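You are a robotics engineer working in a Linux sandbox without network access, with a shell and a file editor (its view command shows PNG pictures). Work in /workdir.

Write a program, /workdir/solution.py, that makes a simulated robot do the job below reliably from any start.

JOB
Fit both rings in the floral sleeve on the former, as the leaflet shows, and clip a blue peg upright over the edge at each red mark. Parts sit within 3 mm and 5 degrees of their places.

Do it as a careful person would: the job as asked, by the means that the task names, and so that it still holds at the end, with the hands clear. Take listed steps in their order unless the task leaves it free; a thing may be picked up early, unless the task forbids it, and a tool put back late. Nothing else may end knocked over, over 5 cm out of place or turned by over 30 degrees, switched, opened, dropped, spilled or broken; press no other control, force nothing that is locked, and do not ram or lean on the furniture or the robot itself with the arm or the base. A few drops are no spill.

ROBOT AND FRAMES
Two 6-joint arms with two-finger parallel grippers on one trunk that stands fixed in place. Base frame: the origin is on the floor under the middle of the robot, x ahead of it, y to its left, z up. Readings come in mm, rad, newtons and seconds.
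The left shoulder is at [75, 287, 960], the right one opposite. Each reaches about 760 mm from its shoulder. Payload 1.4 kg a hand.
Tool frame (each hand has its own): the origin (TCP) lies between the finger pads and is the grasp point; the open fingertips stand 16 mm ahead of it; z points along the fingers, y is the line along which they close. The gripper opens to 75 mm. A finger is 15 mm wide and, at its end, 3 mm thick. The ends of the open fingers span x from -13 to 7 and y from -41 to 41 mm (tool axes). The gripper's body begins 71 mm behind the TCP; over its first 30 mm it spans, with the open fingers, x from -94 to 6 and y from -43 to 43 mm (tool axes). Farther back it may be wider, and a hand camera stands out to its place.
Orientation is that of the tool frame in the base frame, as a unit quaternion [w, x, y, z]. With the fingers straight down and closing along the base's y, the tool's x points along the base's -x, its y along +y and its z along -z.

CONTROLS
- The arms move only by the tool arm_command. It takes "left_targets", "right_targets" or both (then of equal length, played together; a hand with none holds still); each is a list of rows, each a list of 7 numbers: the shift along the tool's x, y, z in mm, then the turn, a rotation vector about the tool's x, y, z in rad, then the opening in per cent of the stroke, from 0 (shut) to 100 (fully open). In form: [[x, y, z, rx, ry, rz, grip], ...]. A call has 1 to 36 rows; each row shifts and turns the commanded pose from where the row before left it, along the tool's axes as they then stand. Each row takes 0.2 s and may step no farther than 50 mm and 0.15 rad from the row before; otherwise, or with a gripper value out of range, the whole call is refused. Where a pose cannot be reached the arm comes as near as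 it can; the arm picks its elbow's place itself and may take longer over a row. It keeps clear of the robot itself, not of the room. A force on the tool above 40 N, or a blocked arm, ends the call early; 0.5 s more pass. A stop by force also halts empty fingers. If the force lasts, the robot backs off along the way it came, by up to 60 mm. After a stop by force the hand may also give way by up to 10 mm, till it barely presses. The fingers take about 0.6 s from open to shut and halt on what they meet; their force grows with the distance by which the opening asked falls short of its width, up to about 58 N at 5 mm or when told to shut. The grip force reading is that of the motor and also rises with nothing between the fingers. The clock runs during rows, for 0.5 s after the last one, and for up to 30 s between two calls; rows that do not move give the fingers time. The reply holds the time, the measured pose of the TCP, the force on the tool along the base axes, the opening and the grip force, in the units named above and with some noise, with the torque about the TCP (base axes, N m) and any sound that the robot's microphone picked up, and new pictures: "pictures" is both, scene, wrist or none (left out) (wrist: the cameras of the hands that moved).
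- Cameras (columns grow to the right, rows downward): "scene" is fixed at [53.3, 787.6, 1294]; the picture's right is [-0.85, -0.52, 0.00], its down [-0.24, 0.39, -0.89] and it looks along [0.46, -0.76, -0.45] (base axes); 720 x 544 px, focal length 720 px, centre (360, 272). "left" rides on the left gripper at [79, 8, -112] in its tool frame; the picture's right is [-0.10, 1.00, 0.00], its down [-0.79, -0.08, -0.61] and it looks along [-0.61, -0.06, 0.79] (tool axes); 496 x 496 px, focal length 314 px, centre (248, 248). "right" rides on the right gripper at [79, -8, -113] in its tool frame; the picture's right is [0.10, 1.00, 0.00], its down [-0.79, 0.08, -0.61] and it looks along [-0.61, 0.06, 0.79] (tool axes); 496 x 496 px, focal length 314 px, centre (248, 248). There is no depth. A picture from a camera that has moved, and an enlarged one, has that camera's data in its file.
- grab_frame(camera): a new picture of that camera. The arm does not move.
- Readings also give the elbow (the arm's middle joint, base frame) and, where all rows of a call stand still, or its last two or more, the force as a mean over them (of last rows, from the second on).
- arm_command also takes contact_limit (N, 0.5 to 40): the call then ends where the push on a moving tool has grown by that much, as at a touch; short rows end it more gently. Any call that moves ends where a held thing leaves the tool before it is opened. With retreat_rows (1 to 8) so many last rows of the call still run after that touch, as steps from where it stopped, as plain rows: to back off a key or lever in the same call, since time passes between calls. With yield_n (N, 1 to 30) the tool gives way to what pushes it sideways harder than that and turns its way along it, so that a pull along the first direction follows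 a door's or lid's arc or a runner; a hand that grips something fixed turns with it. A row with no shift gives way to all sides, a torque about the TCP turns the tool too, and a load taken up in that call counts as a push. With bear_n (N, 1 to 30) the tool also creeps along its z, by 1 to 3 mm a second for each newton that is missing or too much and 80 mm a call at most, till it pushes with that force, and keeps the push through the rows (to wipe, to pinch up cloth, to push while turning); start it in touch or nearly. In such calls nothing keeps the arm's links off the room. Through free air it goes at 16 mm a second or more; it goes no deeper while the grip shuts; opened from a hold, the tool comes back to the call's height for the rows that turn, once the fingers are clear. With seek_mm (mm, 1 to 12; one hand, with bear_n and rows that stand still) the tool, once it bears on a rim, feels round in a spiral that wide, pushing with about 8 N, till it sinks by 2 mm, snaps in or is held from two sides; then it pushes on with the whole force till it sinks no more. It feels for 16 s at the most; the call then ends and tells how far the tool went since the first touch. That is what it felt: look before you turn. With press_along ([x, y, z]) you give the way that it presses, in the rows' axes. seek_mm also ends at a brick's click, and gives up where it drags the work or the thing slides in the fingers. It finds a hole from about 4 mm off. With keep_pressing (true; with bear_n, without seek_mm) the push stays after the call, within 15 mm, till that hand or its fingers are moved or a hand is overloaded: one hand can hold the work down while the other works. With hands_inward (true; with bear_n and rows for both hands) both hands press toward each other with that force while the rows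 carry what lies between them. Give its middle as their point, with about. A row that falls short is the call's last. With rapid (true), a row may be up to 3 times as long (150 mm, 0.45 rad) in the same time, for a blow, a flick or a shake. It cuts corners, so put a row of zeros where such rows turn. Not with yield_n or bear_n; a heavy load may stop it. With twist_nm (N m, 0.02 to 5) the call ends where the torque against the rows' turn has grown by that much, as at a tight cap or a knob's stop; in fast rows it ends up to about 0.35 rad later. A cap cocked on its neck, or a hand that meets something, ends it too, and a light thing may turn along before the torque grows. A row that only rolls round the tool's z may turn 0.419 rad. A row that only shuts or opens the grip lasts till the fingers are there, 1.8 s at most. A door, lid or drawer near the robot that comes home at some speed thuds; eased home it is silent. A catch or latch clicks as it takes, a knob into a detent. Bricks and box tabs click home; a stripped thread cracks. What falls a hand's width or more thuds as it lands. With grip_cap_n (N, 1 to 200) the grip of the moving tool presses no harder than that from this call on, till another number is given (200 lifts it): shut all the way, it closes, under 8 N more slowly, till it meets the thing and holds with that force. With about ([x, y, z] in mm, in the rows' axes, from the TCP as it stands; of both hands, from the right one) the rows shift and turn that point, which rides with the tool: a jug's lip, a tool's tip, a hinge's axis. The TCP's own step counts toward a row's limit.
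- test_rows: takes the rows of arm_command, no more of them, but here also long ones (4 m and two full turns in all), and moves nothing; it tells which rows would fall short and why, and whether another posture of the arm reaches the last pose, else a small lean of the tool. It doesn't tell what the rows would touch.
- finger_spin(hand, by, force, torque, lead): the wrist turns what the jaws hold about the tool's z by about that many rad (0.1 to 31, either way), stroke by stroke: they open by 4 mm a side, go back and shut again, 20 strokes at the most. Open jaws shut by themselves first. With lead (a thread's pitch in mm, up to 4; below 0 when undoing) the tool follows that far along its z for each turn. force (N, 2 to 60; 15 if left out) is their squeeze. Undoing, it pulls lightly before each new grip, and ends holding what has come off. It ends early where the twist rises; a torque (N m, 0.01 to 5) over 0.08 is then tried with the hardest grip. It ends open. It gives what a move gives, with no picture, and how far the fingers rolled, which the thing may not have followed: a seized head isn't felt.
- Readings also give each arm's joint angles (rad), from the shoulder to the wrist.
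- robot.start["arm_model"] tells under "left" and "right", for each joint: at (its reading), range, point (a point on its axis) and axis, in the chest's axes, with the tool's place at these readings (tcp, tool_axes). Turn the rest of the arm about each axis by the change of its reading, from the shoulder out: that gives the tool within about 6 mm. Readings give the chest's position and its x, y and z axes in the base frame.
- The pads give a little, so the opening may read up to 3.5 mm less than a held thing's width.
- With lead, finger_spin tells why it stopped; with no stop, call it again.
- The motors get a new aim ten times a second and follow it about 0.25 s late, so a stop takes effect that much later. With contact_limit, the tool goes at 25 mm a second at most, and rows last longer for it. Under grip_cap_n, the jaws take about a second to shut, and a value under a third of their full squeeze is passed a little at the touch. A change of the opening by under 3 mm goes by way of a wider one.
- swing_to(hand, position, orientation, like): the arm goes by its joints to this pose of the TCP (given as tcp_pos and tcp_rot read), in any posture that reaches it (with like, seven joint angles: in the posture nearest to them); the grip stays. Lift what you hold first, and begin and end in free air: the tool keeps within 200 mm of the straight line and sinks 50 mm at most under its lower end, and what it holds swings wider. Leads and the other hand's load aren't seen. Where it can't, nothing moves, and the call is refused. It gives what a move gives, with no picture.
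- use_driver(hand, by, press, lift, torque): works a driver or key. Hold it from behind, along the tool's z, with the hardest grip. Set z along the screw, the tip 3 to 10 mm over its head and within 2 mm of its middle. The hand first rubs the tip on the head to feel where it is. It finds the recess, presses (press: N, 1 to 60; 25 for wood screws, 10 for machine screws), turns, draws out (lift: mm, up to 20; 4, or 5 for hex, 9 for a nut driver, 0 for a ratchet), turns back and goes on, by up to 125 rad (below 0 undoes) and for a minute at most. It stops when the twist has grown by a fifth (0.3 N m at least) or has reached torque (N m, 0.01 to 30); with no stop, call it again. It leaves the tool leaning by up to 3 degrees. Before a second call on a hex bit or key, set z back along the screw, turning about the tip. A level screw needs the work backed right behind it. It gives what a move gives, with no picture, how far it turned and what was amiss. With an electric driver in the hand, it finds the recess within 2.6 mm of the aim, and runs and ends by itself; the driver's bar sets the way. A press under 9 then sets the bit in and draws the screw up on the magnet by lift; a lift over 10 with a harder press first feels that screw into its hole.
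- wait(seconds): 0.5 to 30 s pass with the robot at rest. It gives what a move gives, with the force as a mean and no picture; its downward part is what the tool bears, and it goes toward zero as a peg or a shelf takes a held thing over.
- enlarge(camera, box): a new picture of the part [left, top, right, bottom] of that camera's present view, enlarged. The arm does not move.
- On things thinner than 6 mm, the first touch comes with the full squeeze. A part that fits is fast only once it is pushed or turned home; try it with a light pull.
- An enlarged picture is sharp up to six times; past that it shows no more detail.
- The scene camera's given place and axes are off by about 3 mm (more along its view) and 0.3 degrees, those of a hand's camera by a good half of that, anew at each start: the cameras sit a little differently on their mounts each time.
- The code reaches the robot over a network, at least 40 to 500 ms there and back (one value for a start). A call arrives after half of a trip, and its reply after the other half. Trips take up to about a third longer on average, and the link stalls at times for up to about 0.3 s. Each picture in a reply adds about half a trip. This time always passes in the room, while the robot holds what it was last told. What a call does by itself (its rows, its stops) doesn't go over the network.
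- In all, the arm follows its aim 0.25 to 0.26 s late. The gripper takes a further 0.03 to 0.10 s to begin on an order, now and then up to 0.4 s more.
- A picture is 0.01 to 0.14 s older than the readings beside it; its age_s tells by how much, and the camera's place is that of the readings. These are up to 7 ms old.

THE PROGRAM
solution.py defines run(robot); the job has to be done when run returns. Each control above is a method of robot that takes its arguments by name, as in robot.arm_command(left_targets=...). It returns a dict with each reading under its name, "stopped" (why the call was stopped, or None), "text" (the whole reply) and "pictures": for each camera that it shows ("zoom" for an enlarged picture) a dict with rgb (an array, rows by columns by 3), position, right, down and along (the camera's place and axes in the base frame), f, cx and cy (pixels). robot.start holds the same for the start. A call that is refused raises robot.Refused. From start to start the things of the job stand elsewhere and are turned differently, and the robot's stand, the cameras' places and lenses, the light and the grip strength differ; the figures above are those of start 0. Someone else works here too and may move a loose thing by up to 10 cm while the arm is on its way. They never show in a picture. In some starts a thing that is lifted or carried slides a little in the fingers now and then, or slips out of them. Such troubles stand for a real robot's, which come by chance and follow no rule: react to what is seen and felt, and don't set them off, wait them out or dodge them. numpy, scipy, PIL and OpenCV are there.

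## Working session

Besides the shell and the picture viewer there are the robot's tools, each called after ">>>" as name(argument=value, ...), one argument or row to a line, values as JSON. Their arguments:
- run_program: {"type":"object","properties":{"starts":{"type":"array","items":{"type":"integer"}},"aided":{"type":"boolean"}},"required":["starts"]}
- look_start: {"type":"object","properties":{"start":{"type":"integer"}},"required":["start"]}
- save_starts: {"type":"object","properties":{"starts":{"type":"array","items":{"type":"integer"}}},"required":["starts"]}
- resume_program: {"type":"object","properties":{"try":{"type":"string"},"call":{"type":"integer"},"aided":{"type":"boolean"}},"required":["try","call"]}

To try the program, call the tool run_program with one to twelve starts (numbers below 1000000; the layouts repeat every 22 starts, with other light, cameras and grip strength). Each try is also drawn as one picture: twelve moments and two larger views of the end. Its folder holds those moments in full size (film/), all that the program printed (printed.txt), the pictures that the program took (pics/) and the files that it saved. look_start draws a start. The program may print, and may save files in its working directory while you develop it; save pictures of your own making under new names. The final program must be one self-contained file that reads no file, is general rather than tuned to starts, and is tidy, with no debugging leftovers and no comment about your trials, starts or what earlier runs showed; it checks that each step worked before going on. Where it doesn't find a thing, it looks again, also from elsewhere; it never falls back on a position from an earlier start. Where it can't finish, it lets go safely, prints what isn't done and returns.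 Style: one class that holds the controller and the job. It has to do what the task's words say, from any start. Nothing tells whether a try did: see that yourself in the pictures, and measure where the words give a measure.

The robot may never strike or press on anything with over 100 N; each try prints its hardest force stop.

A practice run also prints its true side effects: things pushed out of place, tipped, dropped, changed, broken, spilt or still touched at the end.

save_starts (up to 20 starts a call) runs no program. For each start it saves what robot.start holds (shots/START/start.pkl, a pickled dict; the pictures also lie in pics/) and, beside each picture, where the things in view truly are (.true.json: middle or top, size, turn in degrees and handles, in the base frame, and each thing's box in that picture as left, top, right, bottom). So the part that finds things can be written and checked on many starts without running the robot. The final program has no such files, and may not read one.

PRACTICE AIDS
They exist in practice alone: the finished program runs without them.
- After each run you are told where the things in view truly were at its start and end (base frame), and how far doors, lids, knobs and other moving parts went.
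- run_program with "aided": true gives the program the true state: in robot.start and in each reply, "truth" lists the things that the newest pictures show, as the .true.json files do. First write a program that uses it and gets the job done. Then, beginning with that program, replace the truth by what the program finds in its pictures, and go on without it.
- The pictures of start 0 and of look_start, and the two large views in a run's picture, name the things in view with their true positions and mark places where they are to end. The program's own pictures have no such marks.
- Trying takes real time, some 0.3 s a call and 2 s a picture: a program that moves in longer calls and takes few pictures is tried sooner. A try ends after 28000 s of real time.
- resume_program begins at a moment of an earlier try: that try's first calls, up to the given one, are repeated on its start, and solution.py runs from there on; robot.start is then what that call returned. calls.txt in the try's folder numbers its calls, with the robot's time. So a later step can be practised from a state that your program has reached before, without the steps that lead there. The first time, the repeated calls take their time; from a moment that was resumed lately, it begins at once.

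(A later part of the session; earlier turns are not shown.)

```bash
cd /workdir; cat runs/025_start4/e.txt | cut -c1-150; cat runs/025_start17/e.txt | cut -c1-150 | awk '{print $1,$2,$3,$(NF-2),$(NF-1),$NF}' | paste - - - -
```

```text
TRUTH  [806.0, 806.0, 806.0, 806.0, 806.0, 806.0, 806.0] [9.7, 9.7, 9.7, 9.7, 9.7, 9.7]
pose [ 689.46 -300.09  947.58] [0.   0.86 0.93 0.47 1.57 0.  ]
rows     t  8.5 q  -2.2 -19.9  11.7  -7.3  -0.8   1.5 | p  -0.5  -1.2   8.5
rows     t 11.7 q  -1.5  -5.0 -17.5  12.4  -1.2   1.9 | p   1.0  -0.6   8.2
rows     t 14.8 q  -1.9 -23.7  12.0  -6.9  -0.8   1.6 | p  -0.6  -1.0  10.6
rows     t 17.7 q  -1.4 -19.5  20.9 -11.1   0.8   1.7 | p  -1.4  -0.9   5.0
rows     t 20.8 q  -2.0 -17.1   3.6  -2.3   0.9   2.0 | p   0.0  -1.3   9.3
rows     t 23.8 q   0.2 -11.3   9.0  -6.2   2.8   3.1 | p  -0.2  -0.2   4.1
rows     t 26.9 q  -2.9 -28.4  33.4 -19.9  -1.2  -2.0 | p  -2.2  -1.7   6.6
rows     t 29.9 q  -0.4 -21.6  20.5  -7.5  -0.9  -2.1 | p  -1.9  -0.2   5.9
TRUTH  [806.0, 806.0, 806.0, 806.0, 806.0, 806.0, 806.0] [9.7, 9.7, 9.7, 9.7, 9.7, 9.7]
swing    t 32.9 q  -0.2 -20.8   4.6  -1.0  -0.7  -0.1 | p  -0.6  -0.0  11.0
swing    t 35.3 q  -0.2 -14.0   1.4   6.0  -0.7  -0.1 | p  -1.3  -0.0   7.1
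swing    t 37.7 q  -0.8 -21.3   0.4  -5.7   0.5  -0.1 | p   1.1  -0.5  13.7
swing    t 40.4 q  -0.7 -22.4  -0.2  -2.0   0.7   1.8 | p   0.5  -0.4  14.1
swing    t 42.9 q  -0.3 -18.3   4.0   7.8   1.1   1.8 | p  -1.9  -0.3   8.2
swing    t 45.5 q  -3.1 -21.9  -0.3  -2.3  -0.9   0.3 | p   0.7  -1.8  13.8
swing    t 47.9 q  -1.4 -19.2  -5.7  -2.5   0.7   0.2 | p   1.8  -0.9  14.5
swing    t 50.3 q  -0.8 -20.0  -1.2  -6.2   0.7   0.3 | p   1.5  -0.5  13.7
TRUTH  [806.0, 806.0, 806.0, 806.0, 806.0, 806.0, 806.0] [9.7, 9.7, 9.7, 9.7, 9.7, 9.7]
slow     t 54.7 q   0.4 -15.4  -2.0   4.1   2.6   1.9 | p  -0.1  -0.1   9.6
slow     t 58.5 q   0.2 -19.8  12.1  -4.1   2.8   3.1 | p  -1.3  -0.2   7.7
slow     t 62.4 q   0.6 -16.8  11.7  -9.1   3.0   1.8 | p  -0.1  -0.0   6.9
slow     t 66.3 q  -1.3 -12.2   2.1  -0.8  -0.8   1.7 | p  -0.2  -0.5   6.7
slow     t 70.1 q  -2.0 -20.6  17.5 -13.1  -0.9   0.1 | p  -0.5  -1.1   7.5
slow     t 73.9 q  -2.4 -11.2   6.9  -6.4  -1.4   0.2 | p   0.2  -1.2   4.9
slow     t 77.7 q  -1.5 -13.8   8.2  -7.6  -1.2   1.9 | p   0.1  -0.6   6.3
slow     t 81.5 q  -0.4 -16.2  11.1  -9.3   1.1   1.8 | p   0.0  -0.4   6.7
TRUTH  [806.0, 806.0, 806.0, 806.0, 806.0, 806.0, 806.0] [9.7, 9.7, 9.7, 9.7, 9.7, 9.7]
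limit    t 86.0 q  -1.7 -11.2  10.6  -7.7   0.9   2.1 | p  -0.1  -1.1   3.6
limit    t 89.8 q  -1.6 -19.6  14.0  -7.1  -1.2   1.9 | p  -1.0  -0.7   7.3
limit    t 93.5 q   0.1 -12.9   0.0  -6.1   1.1   1.9 | p   1.2  -0.0   8.8
limit    t 97.2 q  -0.9 -23.0  26.1 -20.3   0.3   2.0 | p  -0.6  -0.5   6.4
limit    t100.9 q  -1.4 -23.3  16.0 -18.3   0.7   0.2 | p   0.8  -0.9  10.5
limit    t104.7 q  -1.8 -32.3  36.9 -25.1   0.7   0.1 | p  -1.9  -1.2   8.5
limit    t108.4 q  -0.6 -29.0  32.8 -27.0   0.7   1.9 | p  -0.6  -0.3   8.5
limit    t112.3 q  -1.0 -20.0  20.9 -20.1   0.7   1.8 | p   0.1  -0.6   6.8
TRUTH  [806.0, 806.0, 806.0, 806.0, 806.0, 806.0, 806.0] [9.7, 9.7, 9.7, 9.7, 9.7, 9.7]
one      t115.3 q   1.6 -37.6  44.2 -34.0   1.4   2.1 | p  -1.5   0.9  10.1
one      t117.7 q  -3.2 -39.0  31.1 -22.0  -0.8   1.8 | p  -1.1  -1.8  14.4
one      t120.3 q   1.9 -42.7  46.7 -35.3   0.8   1.9 | p  -1.5   1.1  12.4
one      t122.8 q  -0.1 -28.8  36.6 -30.3  -0.7  -0.1 | p  -0.6   0.1   7.3
one      t125.3 q   2.7 -17.7  19.7 -17.7   2.9   3.1 | p  -0.1   1.4   5.4
one      t127.7 q   1.3 -25.3  22.6 -20.1   3.1   3.3 | p  -0.1   0.4   9.4
one      t130.1 q   1.1 -33.4  32.7 -28.5   2.4   0.1 | p  -0.2   0.4  11.4
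one      t132.8 q  -1.0 -29.0  40.0 -35.0  -0.9   0.3 | p  -0.6  -0.3   6.8
TRUTH  [806.0, 806.0, 806.0, 806.0, 806.0, 806.0, 806.0] [9.7, 9.7, 9.7, 9.7, 9.7, 9.7]
j4rows   t134.4 q  -0.3 -26.9  41.3 -25.9  -1.1   0.1 | p  -2.3  -0.0   3.5
j4rows   t135.7 q  -2.7 -26.2  39.5 -35.0  -3.0   0.2 | p  -0.6  -1.1   5.4
j4rows   t137.0 q   0.1 -27.3  33.0 -12.7  -1.0   1.7 | p  -3.5   0.3   5.1
j4rows   t138.1 q   0.1 -27.3  32.9 -36.8  -1.1   0.2 | p   1.0   0.3   9.0
j4rows   t139.2 q  -1.1 -26.9  25.7  -6.1  -3.0   0.0 | p  -3.2  -0.1   6.8
j4rows   t140.5 q  -0.9 -25.4  24.3 -32.4  -3.0   0.1 | p   1.9   0.1  10.7
j4rows   t141.7 q   1.2 -27.0  25.9 -16.0  -1.2   0.4 | p  -1.5   1.1   8.3
j4rows   t142.8 q  -0.5 -26.0  28.1 -28.2  -3.2  -0.2 | p   0.5   0.1   8.7
j4rows   t143.9 q  -1.4 -27.2  29.6 -18.2  -3.0  -0.0 | p  -1.7  -0.3   7.3
j4rows   t145.1 q   0.3 -26.9  27.6 -35.5  -1.1   0.2 | p   1.9   0.4  10.7
j4rows   t146.2 q  -1.6 -27.2  27.8 -16.1  -1.4  -0.1 | p  -1.8  -0.8   7.7
j4rows   t147.3 q  -2.1 -26.9  31.5 -37.6  -2.6  -0.4 | p   1.6  -0.9   9.4
j4rows   t148.4 q  -1.1 -27.4  31.6 -18.3  -1.2  -2.2 | p  -2.1  -0.5   6.6
j4rows   t149.5 q  -1.7 -25.4  27.6 -27.1  -3.0  -1.6 | p   0.3  -0.6   8.5
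TRUTH  [806.0, 806.0, 806.0, 806.0, 806.0, 806.0, 806.0] [9.7, 9.7, 9.7, 9.7, 9.7, 9.7]
j4swing  t151.2 q  -1.0 -21.9   3.9  14.8  -3.2  -1.9 | p  -3.3  -0.1   9.4
j4swing  t152.3 q  -0.6 -22.5   3.5  -7.2  -2.8  -1.9 | p   0.9  -0.0  13.5
j4swing  t153.5 q  -2.4 -22.5   9.8   2.0  -2.5  -0.5 | p  -1.7  -1.1   9.4
j4swing  t154.6 q  -0.6 -21.1   4.2  -7.3  -2.6   0.0 | p   0.7  -0.0  12.4
j4swing  t155.7 q  -0.3 -21.8   5.1   1.1  -2.7   0.1 | p  -1.0   0.3  11.0
j4swing  t156.8 q   0.2 -20.6   3.6  -7.1  -1.3  -1.8 | p   0.8   0.3  12.3
j4swing  t157.9 q  -0.3 -20.3   3.2  14.4  -1.1   0.1 | p  -2.9  -0.0   8.8
j4swing  t159.1 q  -2.7 -19.6  -1.4  -4.6  -3.1  -0.3 | p   1.4  -1.2  13.2
j4swing  t160.2 q   0.0 -21.4  -0.9   7.9  -1.1   0.1 | p  -1.1   0.2  12.1
j4swing  t161.4 q  -1.8 -21.8   7.2 -19.7  -3.0  -0.1 | p   2.5  -0.6  13.5
j4swing  t162.5 q  -1.0 -20.7   6.8   1.2  -3.0   0.1 | p  -1.4  -0.0   9.7
j4swing  t163.7 q  -1.4 -20.3   4.7 -16.0  -3.0  -0.0 | p   2.3  -0.3  13.1
j4swing  t164.8 q  -0.8 -20.8   4.7   3.2  -2.6  -0.0 | p  -1.4  -0.1  10.3
j4swing  t166.0 q   1.0 -20.3   4.8 -15.9  -1.3  -0.1 | p   2.2   0.9  13.0
TRUTH  [806.0, 806.0, 806.0, 806.0, 806.0, 806.0, 806.0] [9.7, 9.7, 9.7, 9.7, 9.7, 9.7]
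TRUTH [806.0, 806.0, 9.7, 9.7, 9.7]	pose [ 689.86 1.57 0. ]	rows t 7.9 0.1 -0.5 8.7	rows t 10.6 -0.2 -0.6 9.0
rows t 13.4 -0.9 -0.9 8.7	rows t 16.2 -0.6 -0.4 7.0	rows t 18.9 -1.5 -0.8 8.3	rows t 21.6 -0.8 -0.8 7.4
rows t 24.4 -1.4 -0.8 9.7	rows t 27.1 -0.8 -0.2 8.0	TRUTH [806.0, 806.0, 806.0, 806.0] [9.7]	swing t 29.7 -1.1 -0.1 8.1
swing t 32.0 0.2 -1.7 12.4	swing t 34.2 0.6 0.2 13.1	swing t 36.4 0.7 -0.2 14.7	swing t 38.5 -0.7 0.4 12.9
swing t 40.6 1.4 -0.5 15.2	swing t 42.9 1.0 -0.4 14.7	swing t 45.1 -0.5 -1.6 11.5	TRUTH [806.0, 806.0, 806.0, 806.0] [9.7]
slow t 49.0 0.1 -0.3 9.6	slow t 52.6 -0.9 -0.5 6.7	slow t 56.1 -0.8 -0.5 6.2	slow t 59.6 -0.2 -0.3 7.4
slow t 63.2 -0.4 -0.8 9.1	slow t 66.7 -0.3 -0.4 4.7	slow t 70.5 -0.4 -0.6 8.2	slow t 74.0 -0.1 -0.0 8.5
TRUTH [806.0, 806.0, 806.0, 806.0] [9.7]	limit t 78.0 -0.9 -1.2 7.6	limit t 81.5 -0.1 0.1 6.4	limit t 85.0 -0.8 0.6 7.6
limit t 88.5 -1.4 0.3 6.4	limit t 92.0 -0.9 -0.2 5.5	limit t 95.5 -0.8 0.1 7.8	limit t 98.9 -0.7 0.9 6.0
limit t102.4 q -0.7 -0.1 7.7	TRUTH [806.0, 806.0, 806.0, 806.0] [9.7]	one t104.9 q -0.3 -1.5 9.7	one t107.1 q 1.3 -0.7 12.4
one t109.2 q -1.2 0.6 8.0	one t111.5 q -0.9 -0.0 8.3	one t113.6 q -0.1 0.2 10.1	one t115.8 q 0.5 -0.0 11.1
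one t118.1 q 0.4 0.1 11.6	one t120.2 q -1.3 -1.1 7.1	TRUTH [806.0, 806.0, 806.0, 806.0] [9.7]	j4rows t121.6 q -1.7 0.1 6.1
j4rows t122.6 q 1.6 -0.0 9.9	j4rows t123.5 q -2.1 -0.5 6.6	j4rows t124.6 q 2.5 0.5 9.5	j4rows t125.6 q -2.8 -0.3 4.2
j4rows t126.6 q 0.6 0.5 9.1	j4rows t127.5 q -2.5 -1.4 4.8	j4rows t128.5 q 0.7 0.2 8.9	j4rows t129.6 q -3.6 -1.5 3.9
j4rows t130.6 q 1.0 0.3 8.0	j4rows t131.6 q -3.4 0.9 4.3	j4rows t132.6 q 2.1 -0.3 10.1	j4rows t133.7 q -0.4 0.2 7.4
j4rows t134.7 q 0.2 0.1 7.1	TRUTH [806.0, 806.0, 806.0, 806.0] [9.7]	j4swing t136.0 q -3.4 -0.1 7.4	j4swing t137.0 q 0.3 -0.1 14.5
j4swing t138.0 q -1.7 0.4 12.0	j4swing t139.0 q 1.1 -0.2 15.3	j4swing t140.0 q -0.9 0.6 13.0	j4swing t140.9 q 1.2 -0.0 13.9
j4swing t141.9 q -3.0 0.2 9.8	j4swing t142.9 q 1.2 0.2 13.3	j4swing t143.9 q -1.9 -0.0 12.0	j4swing t144.9 q 1.4 0.1 14.9
j4swing t145.9 q -2.0 0.1 10.7	j4swing t146.9 q 1.0 0.3 14.1	j4swing t147.9 q -1.9 -0.2 8.4	j4swing t148.8 q 0.5 0.8 10.5
TRUTH [806.0, 806.0, 806.0, 806.0] [9.7]			
```

```bash
cd /workdir && ls && wc -l vis.py arm.py kit.py core.py job.py pegs.py dev.py build.py && cat vis.py arm.py kit.py
```

```text
arm.py
base.py
build.py
core.py
couple.py
creep.py
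creep2.py
dbg.py
dev.py
dry.py
dry1.py
e5.py
e6.py
e7.py
e8.py
e9.py
ea.py
eb.py
em.py
exp1.py
exp2.py
exp3.py
exp4.py
fing.py
fing2.py
fing3.py
fing4.py
fm.pkl
fm.py
fm2.py
fr.py
gauge.py
geo.py
j.py
job.py
kin.py
kit.py
leaf.py
lib.py
log.txt
m0.png
m1.png
m1.py
m2.py
m3.py
m4.py
m5.py
m6.py
mm.py
mont.py
montf.py
old
old2
old3
old4
pegm.py
pegs.py
pegz.py
pics
plot.py
reach.py
reach2.py
reach3.py
replay.py
runs
sa.py
shots
solution.py
solution_018.py
stalk.py
start0
summ.py
sv.py
t1.py
t2.py
t3.py
t4.py
turnreach.py
vis.py
  500 vis.py
   66 arm.py
  131 kit.py
  403 core.py
  335 job.py
  332 pegs.py
   79 dev.py
   10 build.py
 1856 total
from types import SimpleNamespace as Rec

import cv2
import numpy as np
from scipy.linalg import block_diag
from scipy.spatial import ConvexHull
from scipy.spatial.transform import Rotation

cv2.setNumThreads(1)
DEG = np.pi / 180
X, Y, Z = np.eye(3)


# ---------------------------------------------------------------- poses (4 x 4 matrices)

def unit(v):
    return v / np.maximum(np.linalg.norm(v, axis=-1, keepdims=True), 1e-9)


def turn(vector):
    """Rotation matrix of a rotation vector."""
    x, y, z = vector
    angle = np.sqrt(x * x + y * y + z * z)
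    if angle < 1e-9:
        return np.eye(3)
    k = np.array([[0, -z, y], [z, 0, -x], [-y, x, 0]]) / angle
    return np.eye(3) + np.sin(angle) * k + (1 - np.cos(angle)) * k @ k


def rotvec(matrix):
    return Rotation.from_matrix(matrix).as_rotvec()


def pose(position=(0, 0, 0), axes=None, yaw=0.0):
    out = np.eye(4)
    out[:3, :3] = turn(Z * yaw) if axes is None else axes
    out[:3, 3] = position
    return out


def inv(p):
    return pose(-p[:3, :3].T @ p[:3, 3], p[:3, :3].T)


def apply(p, points):
    return np.asarray(points, float) @ p[:3, :3].T + p[:3, 3]


def nudge(p, step):
    """The pose shifted by step[:3] and turned by step[3:] about its origin, in the outer axes."""
    return pose(p[:3, 3] + step[:3], turn(step[3:]) @ p[:3, :3])


def offset(a, b):
    """The step that nudges pose b onto pose a."""
    return np.r_[a[:3, 3] - b[:3, 3], rotvec(a[:3, :3] @ b[:3, :3].T)]


def about(point, vector):
    """The motion that turns by a rotation vector about a point."""
    return pose(point) @ pose(axes=turn(vector)) @ pose(-np.asarray(point))


def raised(p, height):
    return pose(Z * height) @ p


def lean_of(p):
    return np.arccos(np.clip(p[2, 2], -1, 1))


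def spoke(angle):
    return np.stack([np.cos(angle), np.sin(angle), np.zeros_like(angle)], -1)


def yaw_of(p):
    return bearing(p[:, 0])


def bearing(v):
    return np.arctan2(v[1], v[0])


def wrap(angle, period=2 * np.pi):
    return (angle + period / 2) % period - period / 2


def spread(shift, turn_deg):
    """Sizes of a step's six parts: mm for the shift, degrees for the turn."""
    return np.r_[np.broadcast_to(shift, 3), np.broadcast_to(turn_deg, 3) * DEG]


def doubt(shift, turn_deg):
    """Covariance of a pose with these standard deviations."""
    return np.diag(spread(shift, turn_deg) ** 2)


def carry(lever):
    """Turns a step about one point into the same step about the point that lies that far from it."""
    out = np.eye(6)
    out[:3, 3:] = np.cross(lever, np.eye(3))
    return out


# ---------------------------------------------------------------- solids and their edges

ANY, WHITE, BLUE, RED, DARK = range(5)


def hull(corners, tint=ANY, pitch=4.0, drawn=True, creases=True, least=0):
    """A convex solid, with points along its edges: at least so many on each, however short."""
    corners = np.asarray(corners, float)
    shape = ConvexHull(corners)
    normals = shape.equations[:, :3]
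    rows = []
    for a, simplex in enumerate(shape.simplices if drawn else []):
        for k, b in enumerate(shape.neighbors[a]):
            if a < b and normals[a] @ normals[b] < 0.9999:
                p, q = corners[np.delete(simplex, k)]
                length = np.linalg.norm(q - p)
                count = max(int(round(length / pitch)) if length > 4 else int(length > 2.4), least)
                rows += [np.r_[p + (q - p) * (i + 0.5) / count, (q - p) / length, normals[a], normals[b]]
                         for i in range(count)]
    edges = np.reshape(rows, (-1, 12))
    return Rec(kind='hull', planes=np.unique(shape.equations.round(6), axis=0), tint=tint, edges=edges,
               creases=creases, cloud=np.r_[corners, edges[:, :3]])


def block(centre, size, place=None, **options):
    corners = np.array([[x, y, z] for x in (-.5, .5) for y in (-.5, .5) for z in (-.5, .5)]) * size + centre
    return hull(corners if place is None else apply(place, corners), **options)


def drum(low, high, radius, top_radius=None, hollow=False, tint=ANY, pitch=4.0):
    """An upright cylinder, cone or thin tube."""
    circle = radius * spoke(np.linspace(0, 2 * np.pi, int(radius), endpoint=False))
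    return Rec(kind='drum', low=low, high=high, radius=radius, top_radius=top_radius or radius, hollow=hollow,
               tint=tint, pitch=pitch, cloud=np.concatenate([circle + Z * z for z in (low, (low + high) / 2, high)]))


def wire(points, tangents, tint=WHITE):
    return Rec(kind='wire', points=points, tangents=tangents, tint=tint, cloud=points)


def paint(points, tangents, tint=RED):
    """Ends of painted bands on a wire; the tangents point out of the paint."""
    return Rec(kind='paint', points=points, tangents=tangents, tint=tint, cloud=points)


def contour(start, end, outward, tint, pitch=1.5):
    """A straight piece of outline that is always seen from the same side."""
    start, end = np.asarray(start, float), np.asarray(end, float)
    share = np.linspace(0.1, 0.9, int(np.linalg.norm(end - start) / pitch) + 1)[:, None]
    return Rec(kind='contour', tint=tint, cloud=np.array([start, end]),
               edges=np.c_[start + share * (end - start), 0 * share + unit(end - start), 0 * share + outward])


def outline(solid, eye):
    """Rows of point, tangent and outward direction (zero on a crease) of the edges that face the eye."""
    if solid.kind == 'contour':
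        return solid.edges
    if solid.kind == 'hull':
        e = solid.edges
        sight = unit(eye - e[:, :3])
        a, b = (sight * e[:, 6:9]).sum(1), (sight * e[:, 9:]).sum(1)
        rim = np.minimum(a, b) < 0.05
        out = np.cross(e[:, 3:6], sight)
        out *= (np.sign((out * (e[:, 6:9] + e[:, 9:])).sum(1)) * rim)[:, None]
        sharp = ((e[:, 6:9] * e[:, 9:]).sum(1) < 0.8) & solid.creases
        return np.c_[e[:, :6], out][(np.maximum(a, b) > 0.05) & (rim | sharp)]
    if solid.kind in ('wire', 'paint'):
        p, t = solid.points, solid.tangents
        sight = unit(eye - p)
        across = unit(np.cross(t, sight))
        if solid.kind == 'paint':
            return np.c_[p, across, t][np.abs((t * sight).sum(1)) < 0.85]
        return np.r_[np.c_[p + WIRE * across, t, across], np.c_[p - WIRE * across, t, -across]]
    angles = np.linspace(0, 2 * np.pi, int(2 * np.pi * solid.radius / solid.pitch), endpoint=False)
    out, along = spoke(angles), spoke(angles + np.pi / 2)
    rows = [np.c_[out * r + Z * z, along, 0 * out] for r, z in
            ((solid.radius, solid.low), (solid.top_radius, solid.high))]
    if solid.radius == solid.top_radius and np.hypot(*eye[:2]) > solid.radius:
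        heights = np.arange(solid.low + 2, solid.high - 1, solid.pitch)[:, None]
        for side in (-1, 1):
            d = spoke(np.arctan2(eye[1], eye[0]) + side * np.arccos(solid.radius / np.hypot(*eye[:2])))
            rows.append(np.c_[d * solid.radius + heights * Z, 0 * heights + Z, 0 * heights + d])
    return np.concatenate(rows)


def blocks(solid, eye, points):
    """Which of the points the solid hides from the eye."""
    ray = points - eye
    end = 1 - 0.8 / np.linalg.norm(ray, axis=1)
    if solid.kind == 'hull':
        height = solid.planes[:, :3] @ eye + solid.planes[:, 3] + 0.15
        rate = ray @ solid.planes[:, :3].T
        cut = -height / np.where(np.abs(rate) < 1e-9, 1e-9, rate)
        enter = np.where(rate <= -1e-9, cut, 0).max(1).clip(0)
        return enter < np.minimum(np.where(rate > -1e-9, cut, 1).min(1), end)
    if solid.kind != 'drum':
        return np.zeros(len(points), bool)
    radius = min(solid.radius, solid.top_radius) - 0.3
    a, b = (ray[:, :2] ** 2).sum(1) + 1e-9, ray[:, :2] @ eye[:2]
    square = b * b - a * (eye[:2] @ eye[:2] - radius ** 2)
    cuts = (np.sqrt(square.clip(0))[:, None] * [-1, 1] - b[:, None]) / a[:, None]
    if solid.hollow:
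        z = eye[2] + cuts * ray[:, 2:]
        hit = (z > solid.low + 0.3) & (z < solid.high - 0.3) & (cuts > 0) & (cuts < end[:, None] - 0.01)
        return (square > 0) & hit.any(1)
    ends = np.sort((np.array([solid.low + 0.2, solid.high - 0.2]) - eye[2]) / (ray[:, 2:] + 1e-9), axis=1)
    enter, leave = np.maximum(cuts[:, 0], ends[:, 0]).clip(0), np.minimum(cuts[:, 1], ends[:, 1])
    return (square > 0) & (enter < np.minimum(leave, end))


WIRE = 1.5


# ---------------------------------------------------------------- pictures

def make_view(picture):
    """A picture with its camera's pose and the channels in which edges are sought."""
    axes = Rotation.from_matrix(np.column_stack([picture[k] for k in ('right', 'down', 'along')])).as_matrix()
    rgb = np.asarray(picture['rgb'])
    r, g, b = np.log(cv2.GaussianBlur(rgb.astype(np.float32), (0, 0), 0.7) + 20).transpose(2, 0, 1)
    channels = np.dstack([(r + g + b) / 3, 3 * (r - g), 1.5 * (g - b)])
    return Rec(rgb=rgb, channels=channels, pose=pose(picture['position'], axes), f=float(picture['f']),
               centre=np.array([picture['cx'], picture['cy']], float) - 0.5, size=np.array(rgb.shape[1::-1]), maps={})


# Each tint's signal, as a mix of the channels: it is higher inside the thing than beside it.
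SIGNAL = np.array([[0, 0, 0], [0.8, -0.15, -0.4], [0, -0.25, -0.5], [0, 0.3, 0], [-0.6, 0, 0]])


def blue_patches(view):
    """The pixels of the blue patches in a picture, largest first."""
    blue = (view.channels[..., 1] / 3 + view.channels[..., 2] / 1.5 < -0.4) & (view.channels[..., 2] < -0.15)
    labels = cv2.connectedComponents(cv2.dilate(blue.astype(np.uint8), np.ones((25, 25))))[1] * blue
    sizes = np.bincount(labels[blue])
    return [np.argwhere(labels == k)[:, ::-1] for k in np.argsort(-sizes)[:4] if sizes[k] > 60]


def cast(view, camera, pixels, height):
    """Where the pixels' rays reach that height."""
    rays = np.c_[(pixels - view.centre) / view.f, np.ones(len(pixels))] @ camera[:3, :3].T
    return camera[:3, 3] + rays * (height - camera[2, 3]) / np.minimum(rays[:, 2:], -1e-3)


def project(view, camera, points):
    local = apply(inv(camera), points)
    return view.centre + view.f * local[..., :2] / local[..., 2:].clip(1e-3)


def thing(solids, place, unsure=0.0, slack=0.0):
    """A rigid set of solids with its pose, that pose's covariance and what is added to it between two looks."""
    cloud = np.concatenate([s.cloud for s in solids])
    middle = (cloud.min(0) + cloud.max(0)) / 2
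    return Rec(solids=solids, pose=place, doubt=np.zeros((6, 6)) + unsure, slack=slack, cloud=cloud, middle=middle,
               radius=np.linalg.norm(cloud - middle, axis=1).max() + 2, seen=0, share=0.0)


def moved(item, place, unsure=None):
    return Rec(**{**vars(item), 'pose': place, 'doubt': item.doubt if unsure is None else unsure})


def reframed(item, frame):
    """The thing, given in that frame, in the frame's outer axes."""
    both = block_diag(frame[:3, :3], frame[:3, :3])
    return moved(item, frame @ item.pose, both @ item.doubt @ both.T)


def gap(a, b, enough=30.0):
    """The least distance between two things, roughly and up to enough; below zero where they overlap."""
    gaps = [enough]
    if np.linalg.norm(apply(a.pose, a.middle) - apply(b.pose, b.middle)) > a.radius + b.radius + enough:
        return enough
    for item, points in ((a, apply(inv(a.pose) @ b.pose, b.cloud)), (b, apply(inv(b.pose) @ a.pose, a.cloud))):
        points = points[((points > item.cloud.min(0) - enough) & (points < item.cloud.max(0) + enough)).all(1)]
        for s in item.solids if len(points) else []:
            if s.kind == 'hull':
                gaps.append((s.planes[:, :3] @ points.T + s.planes[:, 3:]).max(0).min())
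            elif s.kind == 'drum':
                out = np.hypot(points[:, 0], points[:, 1]) - s.radius
                gaps.append(np.max([np.abs(out) if s.hollow else out, s.low - points[:, 2], points[:, 2] - s.high], 0).min())
    return min(gaps)


def in_view(view, camera, item, margin=0.0):
    local = apply(inv(camera) @ item.pose, item.middle)
    low, high = -view.centre / view.f, (view.size - view.centre) / view.f
    outside = np.r_[(low * local[2] - local[:2]) / np.hypot(1, low), (local[:2] - high * local[2]) / np.hypot(1, high)]
    return outside.max() < item.radius + margin


def hidden(item, solids, eye, points):
    """Which of the points lie behind these solids of the thing."""
    out = np.zeros(len(points), bool)
    if solids and len(points):
        back = inv(item.pose)
        eye, points = apply(back, eye), apply(back, points)
        near = np.linalg.norm(np.cross(unit(points - eye), item.middle - eye), axis=1) < item.radius
        if near.any():
            out[near] = np.any([blocks(s, eye, points[near]) for s in solids], 0)
    return out


def visible_edges(view, camera, things, screens):
    """Rows of point, tangent, outward direction, tint and owner of the edges in sight, but for blue on blue."""
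    eye = camera[:3, 3]
    rows = [np.zeros((0, 11))]
    for index, item in enumerate(things):
        local_eye, axes = apply(inv(item.pose), eye), item.pose[:3, :3].T
        for solid in item.solids:
            e = outline(solid, local_eye)
            rows.append(np.c_[apply(item.pose, e[:, :3]), e[:, 3:6] @ axes, e[:, 6:] @ axes,
                              np.tile([solid.tint, index], (len(e), 1))])
    e = np.concatenate(rows)
    pixel = project(view, camera, e[:, :3])
    e = e[((pixel > 3) & (pixel < view.size - 4)).all(1) & ((e[:, :3] - eye) @ camera[:3, 2] > 25)]
    for item in list(screens) + list(things):
        e = e[~hidden(item, item.solids, eye, e[:, :3])]
        blue = np.flatnonzero(e[:, 9] == BLUE)
        behind = eye + 5 * (e[blue, :3] + 1.3 * unit(e[blue, 6:9]) - eye)
        e = np.delete(e, blue[hidden(item, [s for s in item.solids if s.tint == BLUE], eye, behind)], 0)
    return e


def pictured(view, camera, e, motions):
    """Those edges in the picture, after each owner's motion."""
    owner = e[:, 10].astype(int)
    motions = np.reshape(motions, (-1, 4, 4))[owner]
    point, tangent, outward = (e[:, :9].reshape(-1, 3, 3) @ motions[:, :3, :3].transpose(0, 2, 1)).transpose(1, 0, 2)
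    point = point + motions[:, :3, 3]
    pixel = project(view, camera, point)
    normal = unit(project(view, camera, point + 0.1 * tangent) - pixel)[:, ::-1] * [1, -1]
< truncated lines 424-503 >
...9 * shrink
        if shrink > 2 and np.prod(2 * np.round(span / (pitch / 2)) + 1) * len(steps) < 6000:
            continue
        maps = np.array([response_map(view, shrink, tint) for tint in tints])
        counts = np.round(span / pitch)
        while np.prod(2 * counts + 1) * len(steps) > 30000:
            counts[np.flatnonzero(counts)[-1]] -= 1
        grid = np.stack(np.meshgrid(*[np.arange(-n, n + 1) for n in counts]), -1).reshape(-1, len(counts))
        steps = (steps[:, None] + grid * pitch / sizes @ ways).reshape(-1, steps.shape[1])
        to_cells = (np.dstack([rates[chosen], edges.pixel[chosen] + 0.5 + shrink]) / shrink).transpose(1, 2, 0).astype(np.float32)
        scores, layers = [], ((16 * which + bins) * maps[0, 0].size).astype(np.int32)
        for part in np.array_split(steps, len(steps) // 2000 + 1):
            u, v = ((np.c_[part, np.ones(len(part))].astype(np.float32) @ way).astype(np.int32).clip(0, size - 1)
                    for way, size in zip(to_cells, maps.shape[:1:-1]))
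            scores.append(maps.take(layers + v * maps.shape[3] + u).mean(1) - 0.003 * (part ** 2).sum(1))
        scores = np.concatenate(scores)
        best = []
        for _ in range(keep if shrink == 2 else 4 * keep):
            best.append(steps[scores.argmax()])
            scores[np.linalg.norm((steps - best[-1]) @ ways.T * sizes, axis=1) < 1.5 * pitch] = -9
        steps, span = np.array(best), np.minimum(2.6 * sizes, 0.6 * pitch)
    return np.unique(steps, axis=0)


def fit(view, camera, things, screens=()):
    """Lays the things' edges on the picture, moving the camera and the things as far as their doubts allow.

    Screens only hide; those in camera.screens ride with the camera. Returns the camera and the things as
    found, each thing with the number of its edge points in sight and the share of them that lies on an edge.
    """
    present = [i for i, item in enumerate(things) if in_view(view, camera.pose, item, 30)]
    bodies = [camera] + [things[i] for i in present]
    roots = [vectors * np.sqrt(values.clip(0)) for values, vectors in (np.linalg.eigh(b.doubt) for b in bodies)]
    scale = block_diag(*[root[:, np.abs(root).max(0) > 1e-5] for root in roots])

    def placed(step):
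        return [moved(b, nudge(b.pose, m)) for b, m in zip(bodies, (scale @ step).reshape(-1, 6))]

    def in_sight(step):
        eye, *items = placed(step)
        hiding = [moved(s, eye.pose @ s.pose) for s in camera.screens] + list(screens)
        return visible_edges(view, eye.pose, items, hiding), [inv(item.pose) for item in items]

    def linearise(step, sight):
        eye, *items = placed(step)
        edges = pictured(view, eye.pose, sight[0], [item.pose @ back for item, back in zip(items, sight[1])])
        return edges, pixel_rates(view, eye.pose, edges, items, scale)

    def refine(step, sight, reaches):
        out = Rec(step=step, score=-1.0, system=np.eye(len(step)), edges=None)
        for reach in reaches:
            edges, rates = linearise(step, sight)
            if len(rates) < 8:
                break
            rates = np.einsum('ni,nij->nj', edges.normal, rates)
            where, weight = edge_candidates(view, edges, reach)
            change = np.zeros_like(step)
            for width in np.geomspace(reach / 2, max(reach / 6, 0.55), 8):
                miss = where - (rates @ change)[:, None]
                belief = weight * np.exp(-0.5 * (miss / width) ** 2)
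                belief /= belief.sum(1, keepdims=True) + 0.12
                system = rates.T @ (rates * belief.sum(1)[:, None]) / (2 * width) ** 2 + np.eye(len(step))
                change = np.linalg.solve(system, rates.T @ (belief * where).sum(1) / (2 * width) ** 2 - step)
            step = step + change
            edges.hit = (weight * (np.abs(where - (rates @ change)[:, None]) < 1.3)).max(1) > 0.2
            out = Rec(step=step, score=(belief.sum() - 0.25 * step @ step) / len(belief), system=system, edges=edges)
        return out

    starts = [np.zeros(scale.shape[1])]
    expected = in_sight(starts[0])
    first, first_rates = linearise(starts[0], expected)
    if len(first_rates) >= 8 and np.percentile(np.sqrt((first_rates ** 2).sum((1, 2))), 90) > 3:
        starts += list(coarse_steps(view, first, first_rates))
    best = max((refine(step, expected, (6.0, 3.0)) for step in starts), key=lambda r: r.score)
    best = refine(best.step, in_sight(best.step), (3.0, 2.0))
    doubts = scale @ np.linalg.inv(best.system) @ scale.T
    found = placed(best.step)
    result = [moved(item, item.pose) for item in things]
    for item in result:
        item.seen, item.share = 0, 0.0
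    for k, body in enumerate(found):
        body.doubt = doubts[6 * k:6 * k + 6, 6 * k:6 * k + 6]
        if k:
            hits = [] if best.edges is None else best.edges.hit[best.edges.owner == k - 1]
            body.seen, body.share = len(hits), np.sum(hits) / max(len(hits), 1)
            result[present[k - 1]] = body
    return Rec(camera=found[0], things=result, score=best.score, edges=best.edges)
from vis import *

JOINTS = [0, 1, 3, 4, 5, 6]


def tool_axes(heading, tilt, roll=0.0):
    """Fingers leaning by tilt from straight down toward heading, closing level when roll is zero."""
    return turn(Z * heading) @ turn(Y * (np.pi - tilt)) @ turn(Z * roll)


def make_chain(start, hand):
    model = start['arm_model'][hand]
    chest = pose(start['chest position'], Rotation.from_matrix(np.array(start['chest axes']).T).as_matrix())
    tool = pose(model['tcp'], Rotation.from_matrix(np.array(model['tool_axes']).T).as_matrix())
    chain = Rec(at=np.array(model['at'])[JOINTS], limits=np.array(model['range'])[JOINTS], tool=chest @ tool,
                points=apply(chest, np.array(model['point'])[JOINTS]),
                axes=unit(np.array(model['axis'])[JOINTS]) @ chest[:3, :3].T)
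    return chain


def forward(chain, q):
    """The tool's pose and its Jacobian at these joint angles."""
    moved, points, axes = np.eye(4), [], []
    for point, axis, angle in zip(chain.points, chain.axes, q - chain.at):
        points.append(moved[:3, :3] @ point + moved[:3, 3])
        axes.append(moved[:3, :3] @ axis)
        spin = turn(axis * angle)
        moved = moved @ pose(point - spin @ point, spin)
    tool = moved @ chain.tool
    return tool, np.r_[np.cross(axes, tool[:3, 3] - np.array(points)).T, np.transpose(axes)]


def arm_shape(chain, tool, lengths=None):
    """Joint angles, up to each joint's sign and zero, that put the tool there, and the reach to spare."""
    wrist = apply(tool, chain.wrist)
    heading = np.arctan2(*(wrist - chain.points[0])[1::-1])
    out, side = spoke(heading), spoke(heading + np.pi / 2)
    z = tool[:3, 2]
    pitch, swing = np.arctan2(z[2], z @ out), np.arcsin(np.clip(z @ side, -1, 1))
    hinge = np.cos(pitch) * Z - np.sin(pitch) * out
    roll = np.arctan2(tool[:3, 1] @ hinge, -tool[:3, 0] @ hinge)
    upper, fore, link, shoulder = chain.lengths
    x = (wrist - chain.points[0]) @ out - shoulder - link * np.cos(pitch)
    y = wrist[2] - chain.points[1][2] - link * np.sin(pitch)
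    span = np.hypot(x, y)
    rise = np.arctan2(y, x) + np.arccos(np.clip((upper ** 2 + span ** 2 - fore ** 2) / (2 * upper * span), -1, 1))
    fall = np.arctan2(y - upper * np.sin(rise), x - upper * np.cos(rise))
    return np.array([heading, rise, fall - rise, wrap(pitch - fall), swing, roll]), upper + fore - span


def calibrate_chain(chain):
    p, a = chain.points, chain.axes
    wrist = p[4] + a[4] * ((p[5] - p[4]) @ a[4])
    chain.wrist = apply(inv(chain.tool), wrist)
    chain.lengths = [np.linalg.norm(v) for v in (p[2] - p[1], p[3] - p[2], wrist - p[3], (p[1] - p[0])[:2])]
    shape = arm_shape(chain, chain.tool)[0]
    chain.signs = np.sign(arm_shape(chain, forward(chain, chain.at + 0.02)[0])[0] - shape)
    chain.zero = chain.at - chain.signs * shape
    return chain


def inverse(chain, tool):
    """Joint angles for the pose, the reach to spare (mm) and the least room to a joint limit (rad)."""
    shape, spare = arm_shape(chain, tool)
    q = chain.zero + chain.signs * shape
    return q, spare, np.minimum(q - chain.limits[:, 0], chain.limits[:, 1] - q).min()
from arm import *
from itertools import product

# ---------------------------------------------------------------- the kit
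# The board's frame lies on its top face, in the middle of the former's nest. Lengths are in mm.

RING = 71.5                      # radius of both rings, to the middle of the wire
SLEEVE, SLEEVE_HEIGHT = 75.0, 110.0
LEDGE, STEP_TOP, POST_TOP = 22.0, 30.0, 135.2
RIM = LEDGE + SLEEVE_HEIGHT
HUB, HUB_TOP = 20.0, 12.5
MARKS = (20 + 40 * np.arange(9)) * DEG
PLAIN_REST, SLEEVE_REST, SPOKED_REST = np.array([[-105, 345, 15.5], [0, 190, 0], [-5, -240, 15.5]])
PEG_SLOTS = [np.array([-175.2, -136.0 - 31 * k, 57.0]) for k in range(9)]
PEG_JAW, PEG_HANDLE = 40.0, 33.0               # from the pivot to either end
PEG_ON_RAIL, PEG_CLIPPED, PEG_OPEN = np.array([9.7, 11, 14.7]) * DEG    # angles between its halves
PEG_RISE = 25.0                                # from the clipped edge up to the pivot
RAIL_END = -400.0                              # the last place for a peg along the rail
POST_WIDTH = 17.5
SEAT = 130.4                                   # height of the spoked ring's wire in the notches
HOME = {'plain': LEDGE + 1.5, 'sleeve': LEDGE, 'spoked': SEAT}    # heights at which the parts lie on the former
CORNER = np.array([6.5, 0, 16.0])              # the lowest point of leaning fingers, in the tool's frame


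def board_solids():
    solids = [block([-55, 0, -6], [320, 860, 12], pitch=10), block([-177.3, -260, 16], [4.2, 300, 32], pitch=8)]
    solids += [block([94, 0, 3], [10, 39.6, 6], pose(yaw=k * np.pi / 2)) for k in range(4)]
    for side in (-1, 1):
        solids += [block([x, y + 35 * side, 6.8], [159.6, 7.8, 13.6], pitch=6) for x, y, _ in (PLAIN_REST, SPOKED_REST)]
        solids.append(block([-177.8, -260 + 154 * side, 20], [19.6, 7.6, 40], pitch=3))
    return solids


def former_solids():
    solids = [drum(0, LEDGE - 1.2, 87.9), drum(LEDGE, STEP_TOP, 69, 66.2)]
    for k in range(3):
        place = pose(yaw=k * 120 * DEG)
        solids.append(block([42, 0, 76.5], [9.4, POST_WIDTH, 93], place))
        for side in (-1, 1):
            horn = [(0, 123), (0, 128), (7.1, POST_TOP), (8.75, POST_TOP), (8.75, 123)]
            solids.append(hull(apply(place, [[x, side * y, z] for y, z in horn for x in (37.3, 46.7)]), pitch=3))
    return solids


def ring_solids(spoked):
    """A ring about the middle of its wire; the spoked one has a hub and red marks."""
    angles = np.arange(0, 360, 2.5) * DEG
    if not spoked:
        return [wire(RING * spoke(angles), spoke(angles + np.pi / 2))]
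    angles = angles[np.abs(wrap(angles - MARKS[0], 40 * DEG)) > 5.5 * DEG]
    solids = [wire(RING * spoke(angles), spoke(angles + np.pi / 2)), drum(-1.5, HUB_TOP, HUB, pitch=3)]
    for side in (-1, 1):
        solids.append(paint(RING * spoke(MARKS + side * 4.3 * DEG), side * spoke(MARKS + np.pi / 2)))
    radii = np.arange(23, 69, 3.0)[:, None]
    solids += [wire(radii * way, 0 * radii + way) for way in spoke(np.arange(3) * 120 * DEG)]
    return solids


def sleeve_solids():
    """The sleeve about the middle of its lower edge."""
    return [drum(0, SLEEVE_HEIGHT, SLEEVE - 0.2, hollow=True, pitch=3)]


def peg_solids(gape):
    """A peg about its pivot: z up along the line between its halves, x across them."""
    half = [(0.2, 5 - PEG_JAW), (3.1, 0.4 - PEG_JAW), (4.7, 0.4 - PEG_JAW), (6, 3 - PEG_JAW), (6, PEG_HANDLE),
            (4.2, PEG_HANDLE), (0.2, 0)]
    corners = np.array([[x, y, z] for x, z in half for y in (-4.5, 4.5)]) @ turn(Y * -gape / 2).T
    return [hull(corners * [side, 1, 1], BLUE, 4.0, creases=False, least=3) for side in (-1, 1)]


def racked_peg(slot):
    return pose(PEG_SLOTS[slot], turn(Y * PEG_ON_RAIL / 2))


def hand_body(width, mount):
    """The fingers, the gripper, the wrist and the camera on its stalk as solids, in the tool's frame."""
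    stalk = np.array([[-44, 0, -123], apply(mount, -12.5 * Z)])[:, None] + list(product((0,), (-6, 6), (-6, 6)))
    solids = [block((-44, 0, -86), (100, 86, 30), pitch=10), block((-44, 0, -170), (76, 76, 140), pitch=15),
              block(-12.5 * Z, (25, 25, 25), mount, pitch=8), hull(stalk.reshape(-1, 3), pitch=15)]
    tip = list(product((6.5, -10), (0, 4), (16,)))
    neck = list(product((6.5, -31), (0, 8), (-10,)))
    root = list(product((12, -66), (0, 22), (-58,))) + list(product((6,), (0, 22), (-71,)))
    for side in (-1, 1):
        for part in (tip + neck, neck + root):
            solids.append(hull((np.array(part) + Y * width / 2) * [1, side, 1], pitch=10))
    return solids


def hand_solids(width):
    """What a hand hides from a camera, in the tool's frame."""
    solids = [block([-42, 0, -82], [106, 130, 62], drawn=False), block([-44, 0, -200], [70, 70, 180], drawn=False)]
    tip = [(4.5, -1, 16.5), (-9, -1, 16.5), (4.5, 5.5, 16.5), (-9, 5.5, 16.5)]
    neck = [(6.5, -1, -10), (-31, -1, -10), (6.5, 8.5, -10), (-31, 8.5, -10)]
    root = [(13, -1, -58), (-66, -1, -58), (13, 23, -58), (-66, 23, -58)]
    for side in (-1, 1):
        for part in (tip + neck, neck + root):
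            solids.append(hull([[x, side * (width / 2 + y), z] for x, y, z in part], drawn=False))
    return solids


def finger_contours(width):
    """The fingers' outline as their own camera sees it, in the tool's frame."""
    pieces = [((-9.8, 0.6, 13.4), (-22.8, 0.85, -1.6), -Y), ((-22.8, 0.85, -1.6), (-45, 1.65, -31.8), -Y),
              ((3.2, 5.1, 13.4), (5.2, 7.1, -7.6), Y), ((6.2, 7.7, -13.6), (10.2, 17, -46.6), Y),
              ((3.2, -0.2, 14.9), (-8.8, 0.4, 14.9), Z - Y)]
    return [contour((a + Y * width / 2) * mirror, (b + Y * width / 2) * mirror, out * mirror, DARK)
            for a, b, out in pieces for mirror in ([1, 1, 1], [1, -1, 1])]


def pinch(point, heading, tilt):
    """The tool's pose with the fingers' lowest corner at the point."""
    return pose(point, tool_axes(heading, tilt)) @ pose(-CORNER)


def rim_pinch(radius, height, depth, heading, tilt):
    """A pinch across a round edge, that deep, with the edge's middle to the left of the fingers."""
    ahead = depth * (1 / np.tan(max(84 * DEG - tilt, 0.2)) - 1 / np.tan(max(tilt, 0.5))) / 2
    point = radius * spoke(heading - np.pi / 2) + ahead * spoke(heading) + Z * (height - depth)
    return pinch(point, heading, tilt)


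def peg_pinch(heading, tilt):
    """A pinch on a peg's handles, so high that the fingers pass over the next peg on the rail."""
    return pinch(Z * np.clip(34.5 - 26.5 / np.tan(tilt), 19, 23), heading, tilt)


def post_pinch(angle, tilt):
    """A pinch on the sides of the post at that bearing, with the fingers clear of the spoked ring."""
    radius = 31 + 13 * np.cos(tilt)
    return pinch(radius * spoke(angle) + Z * (RIM - min(14, (68 - radius) / np.tan(tilt) - 5.5)), angle + np.pi, tilt)
```

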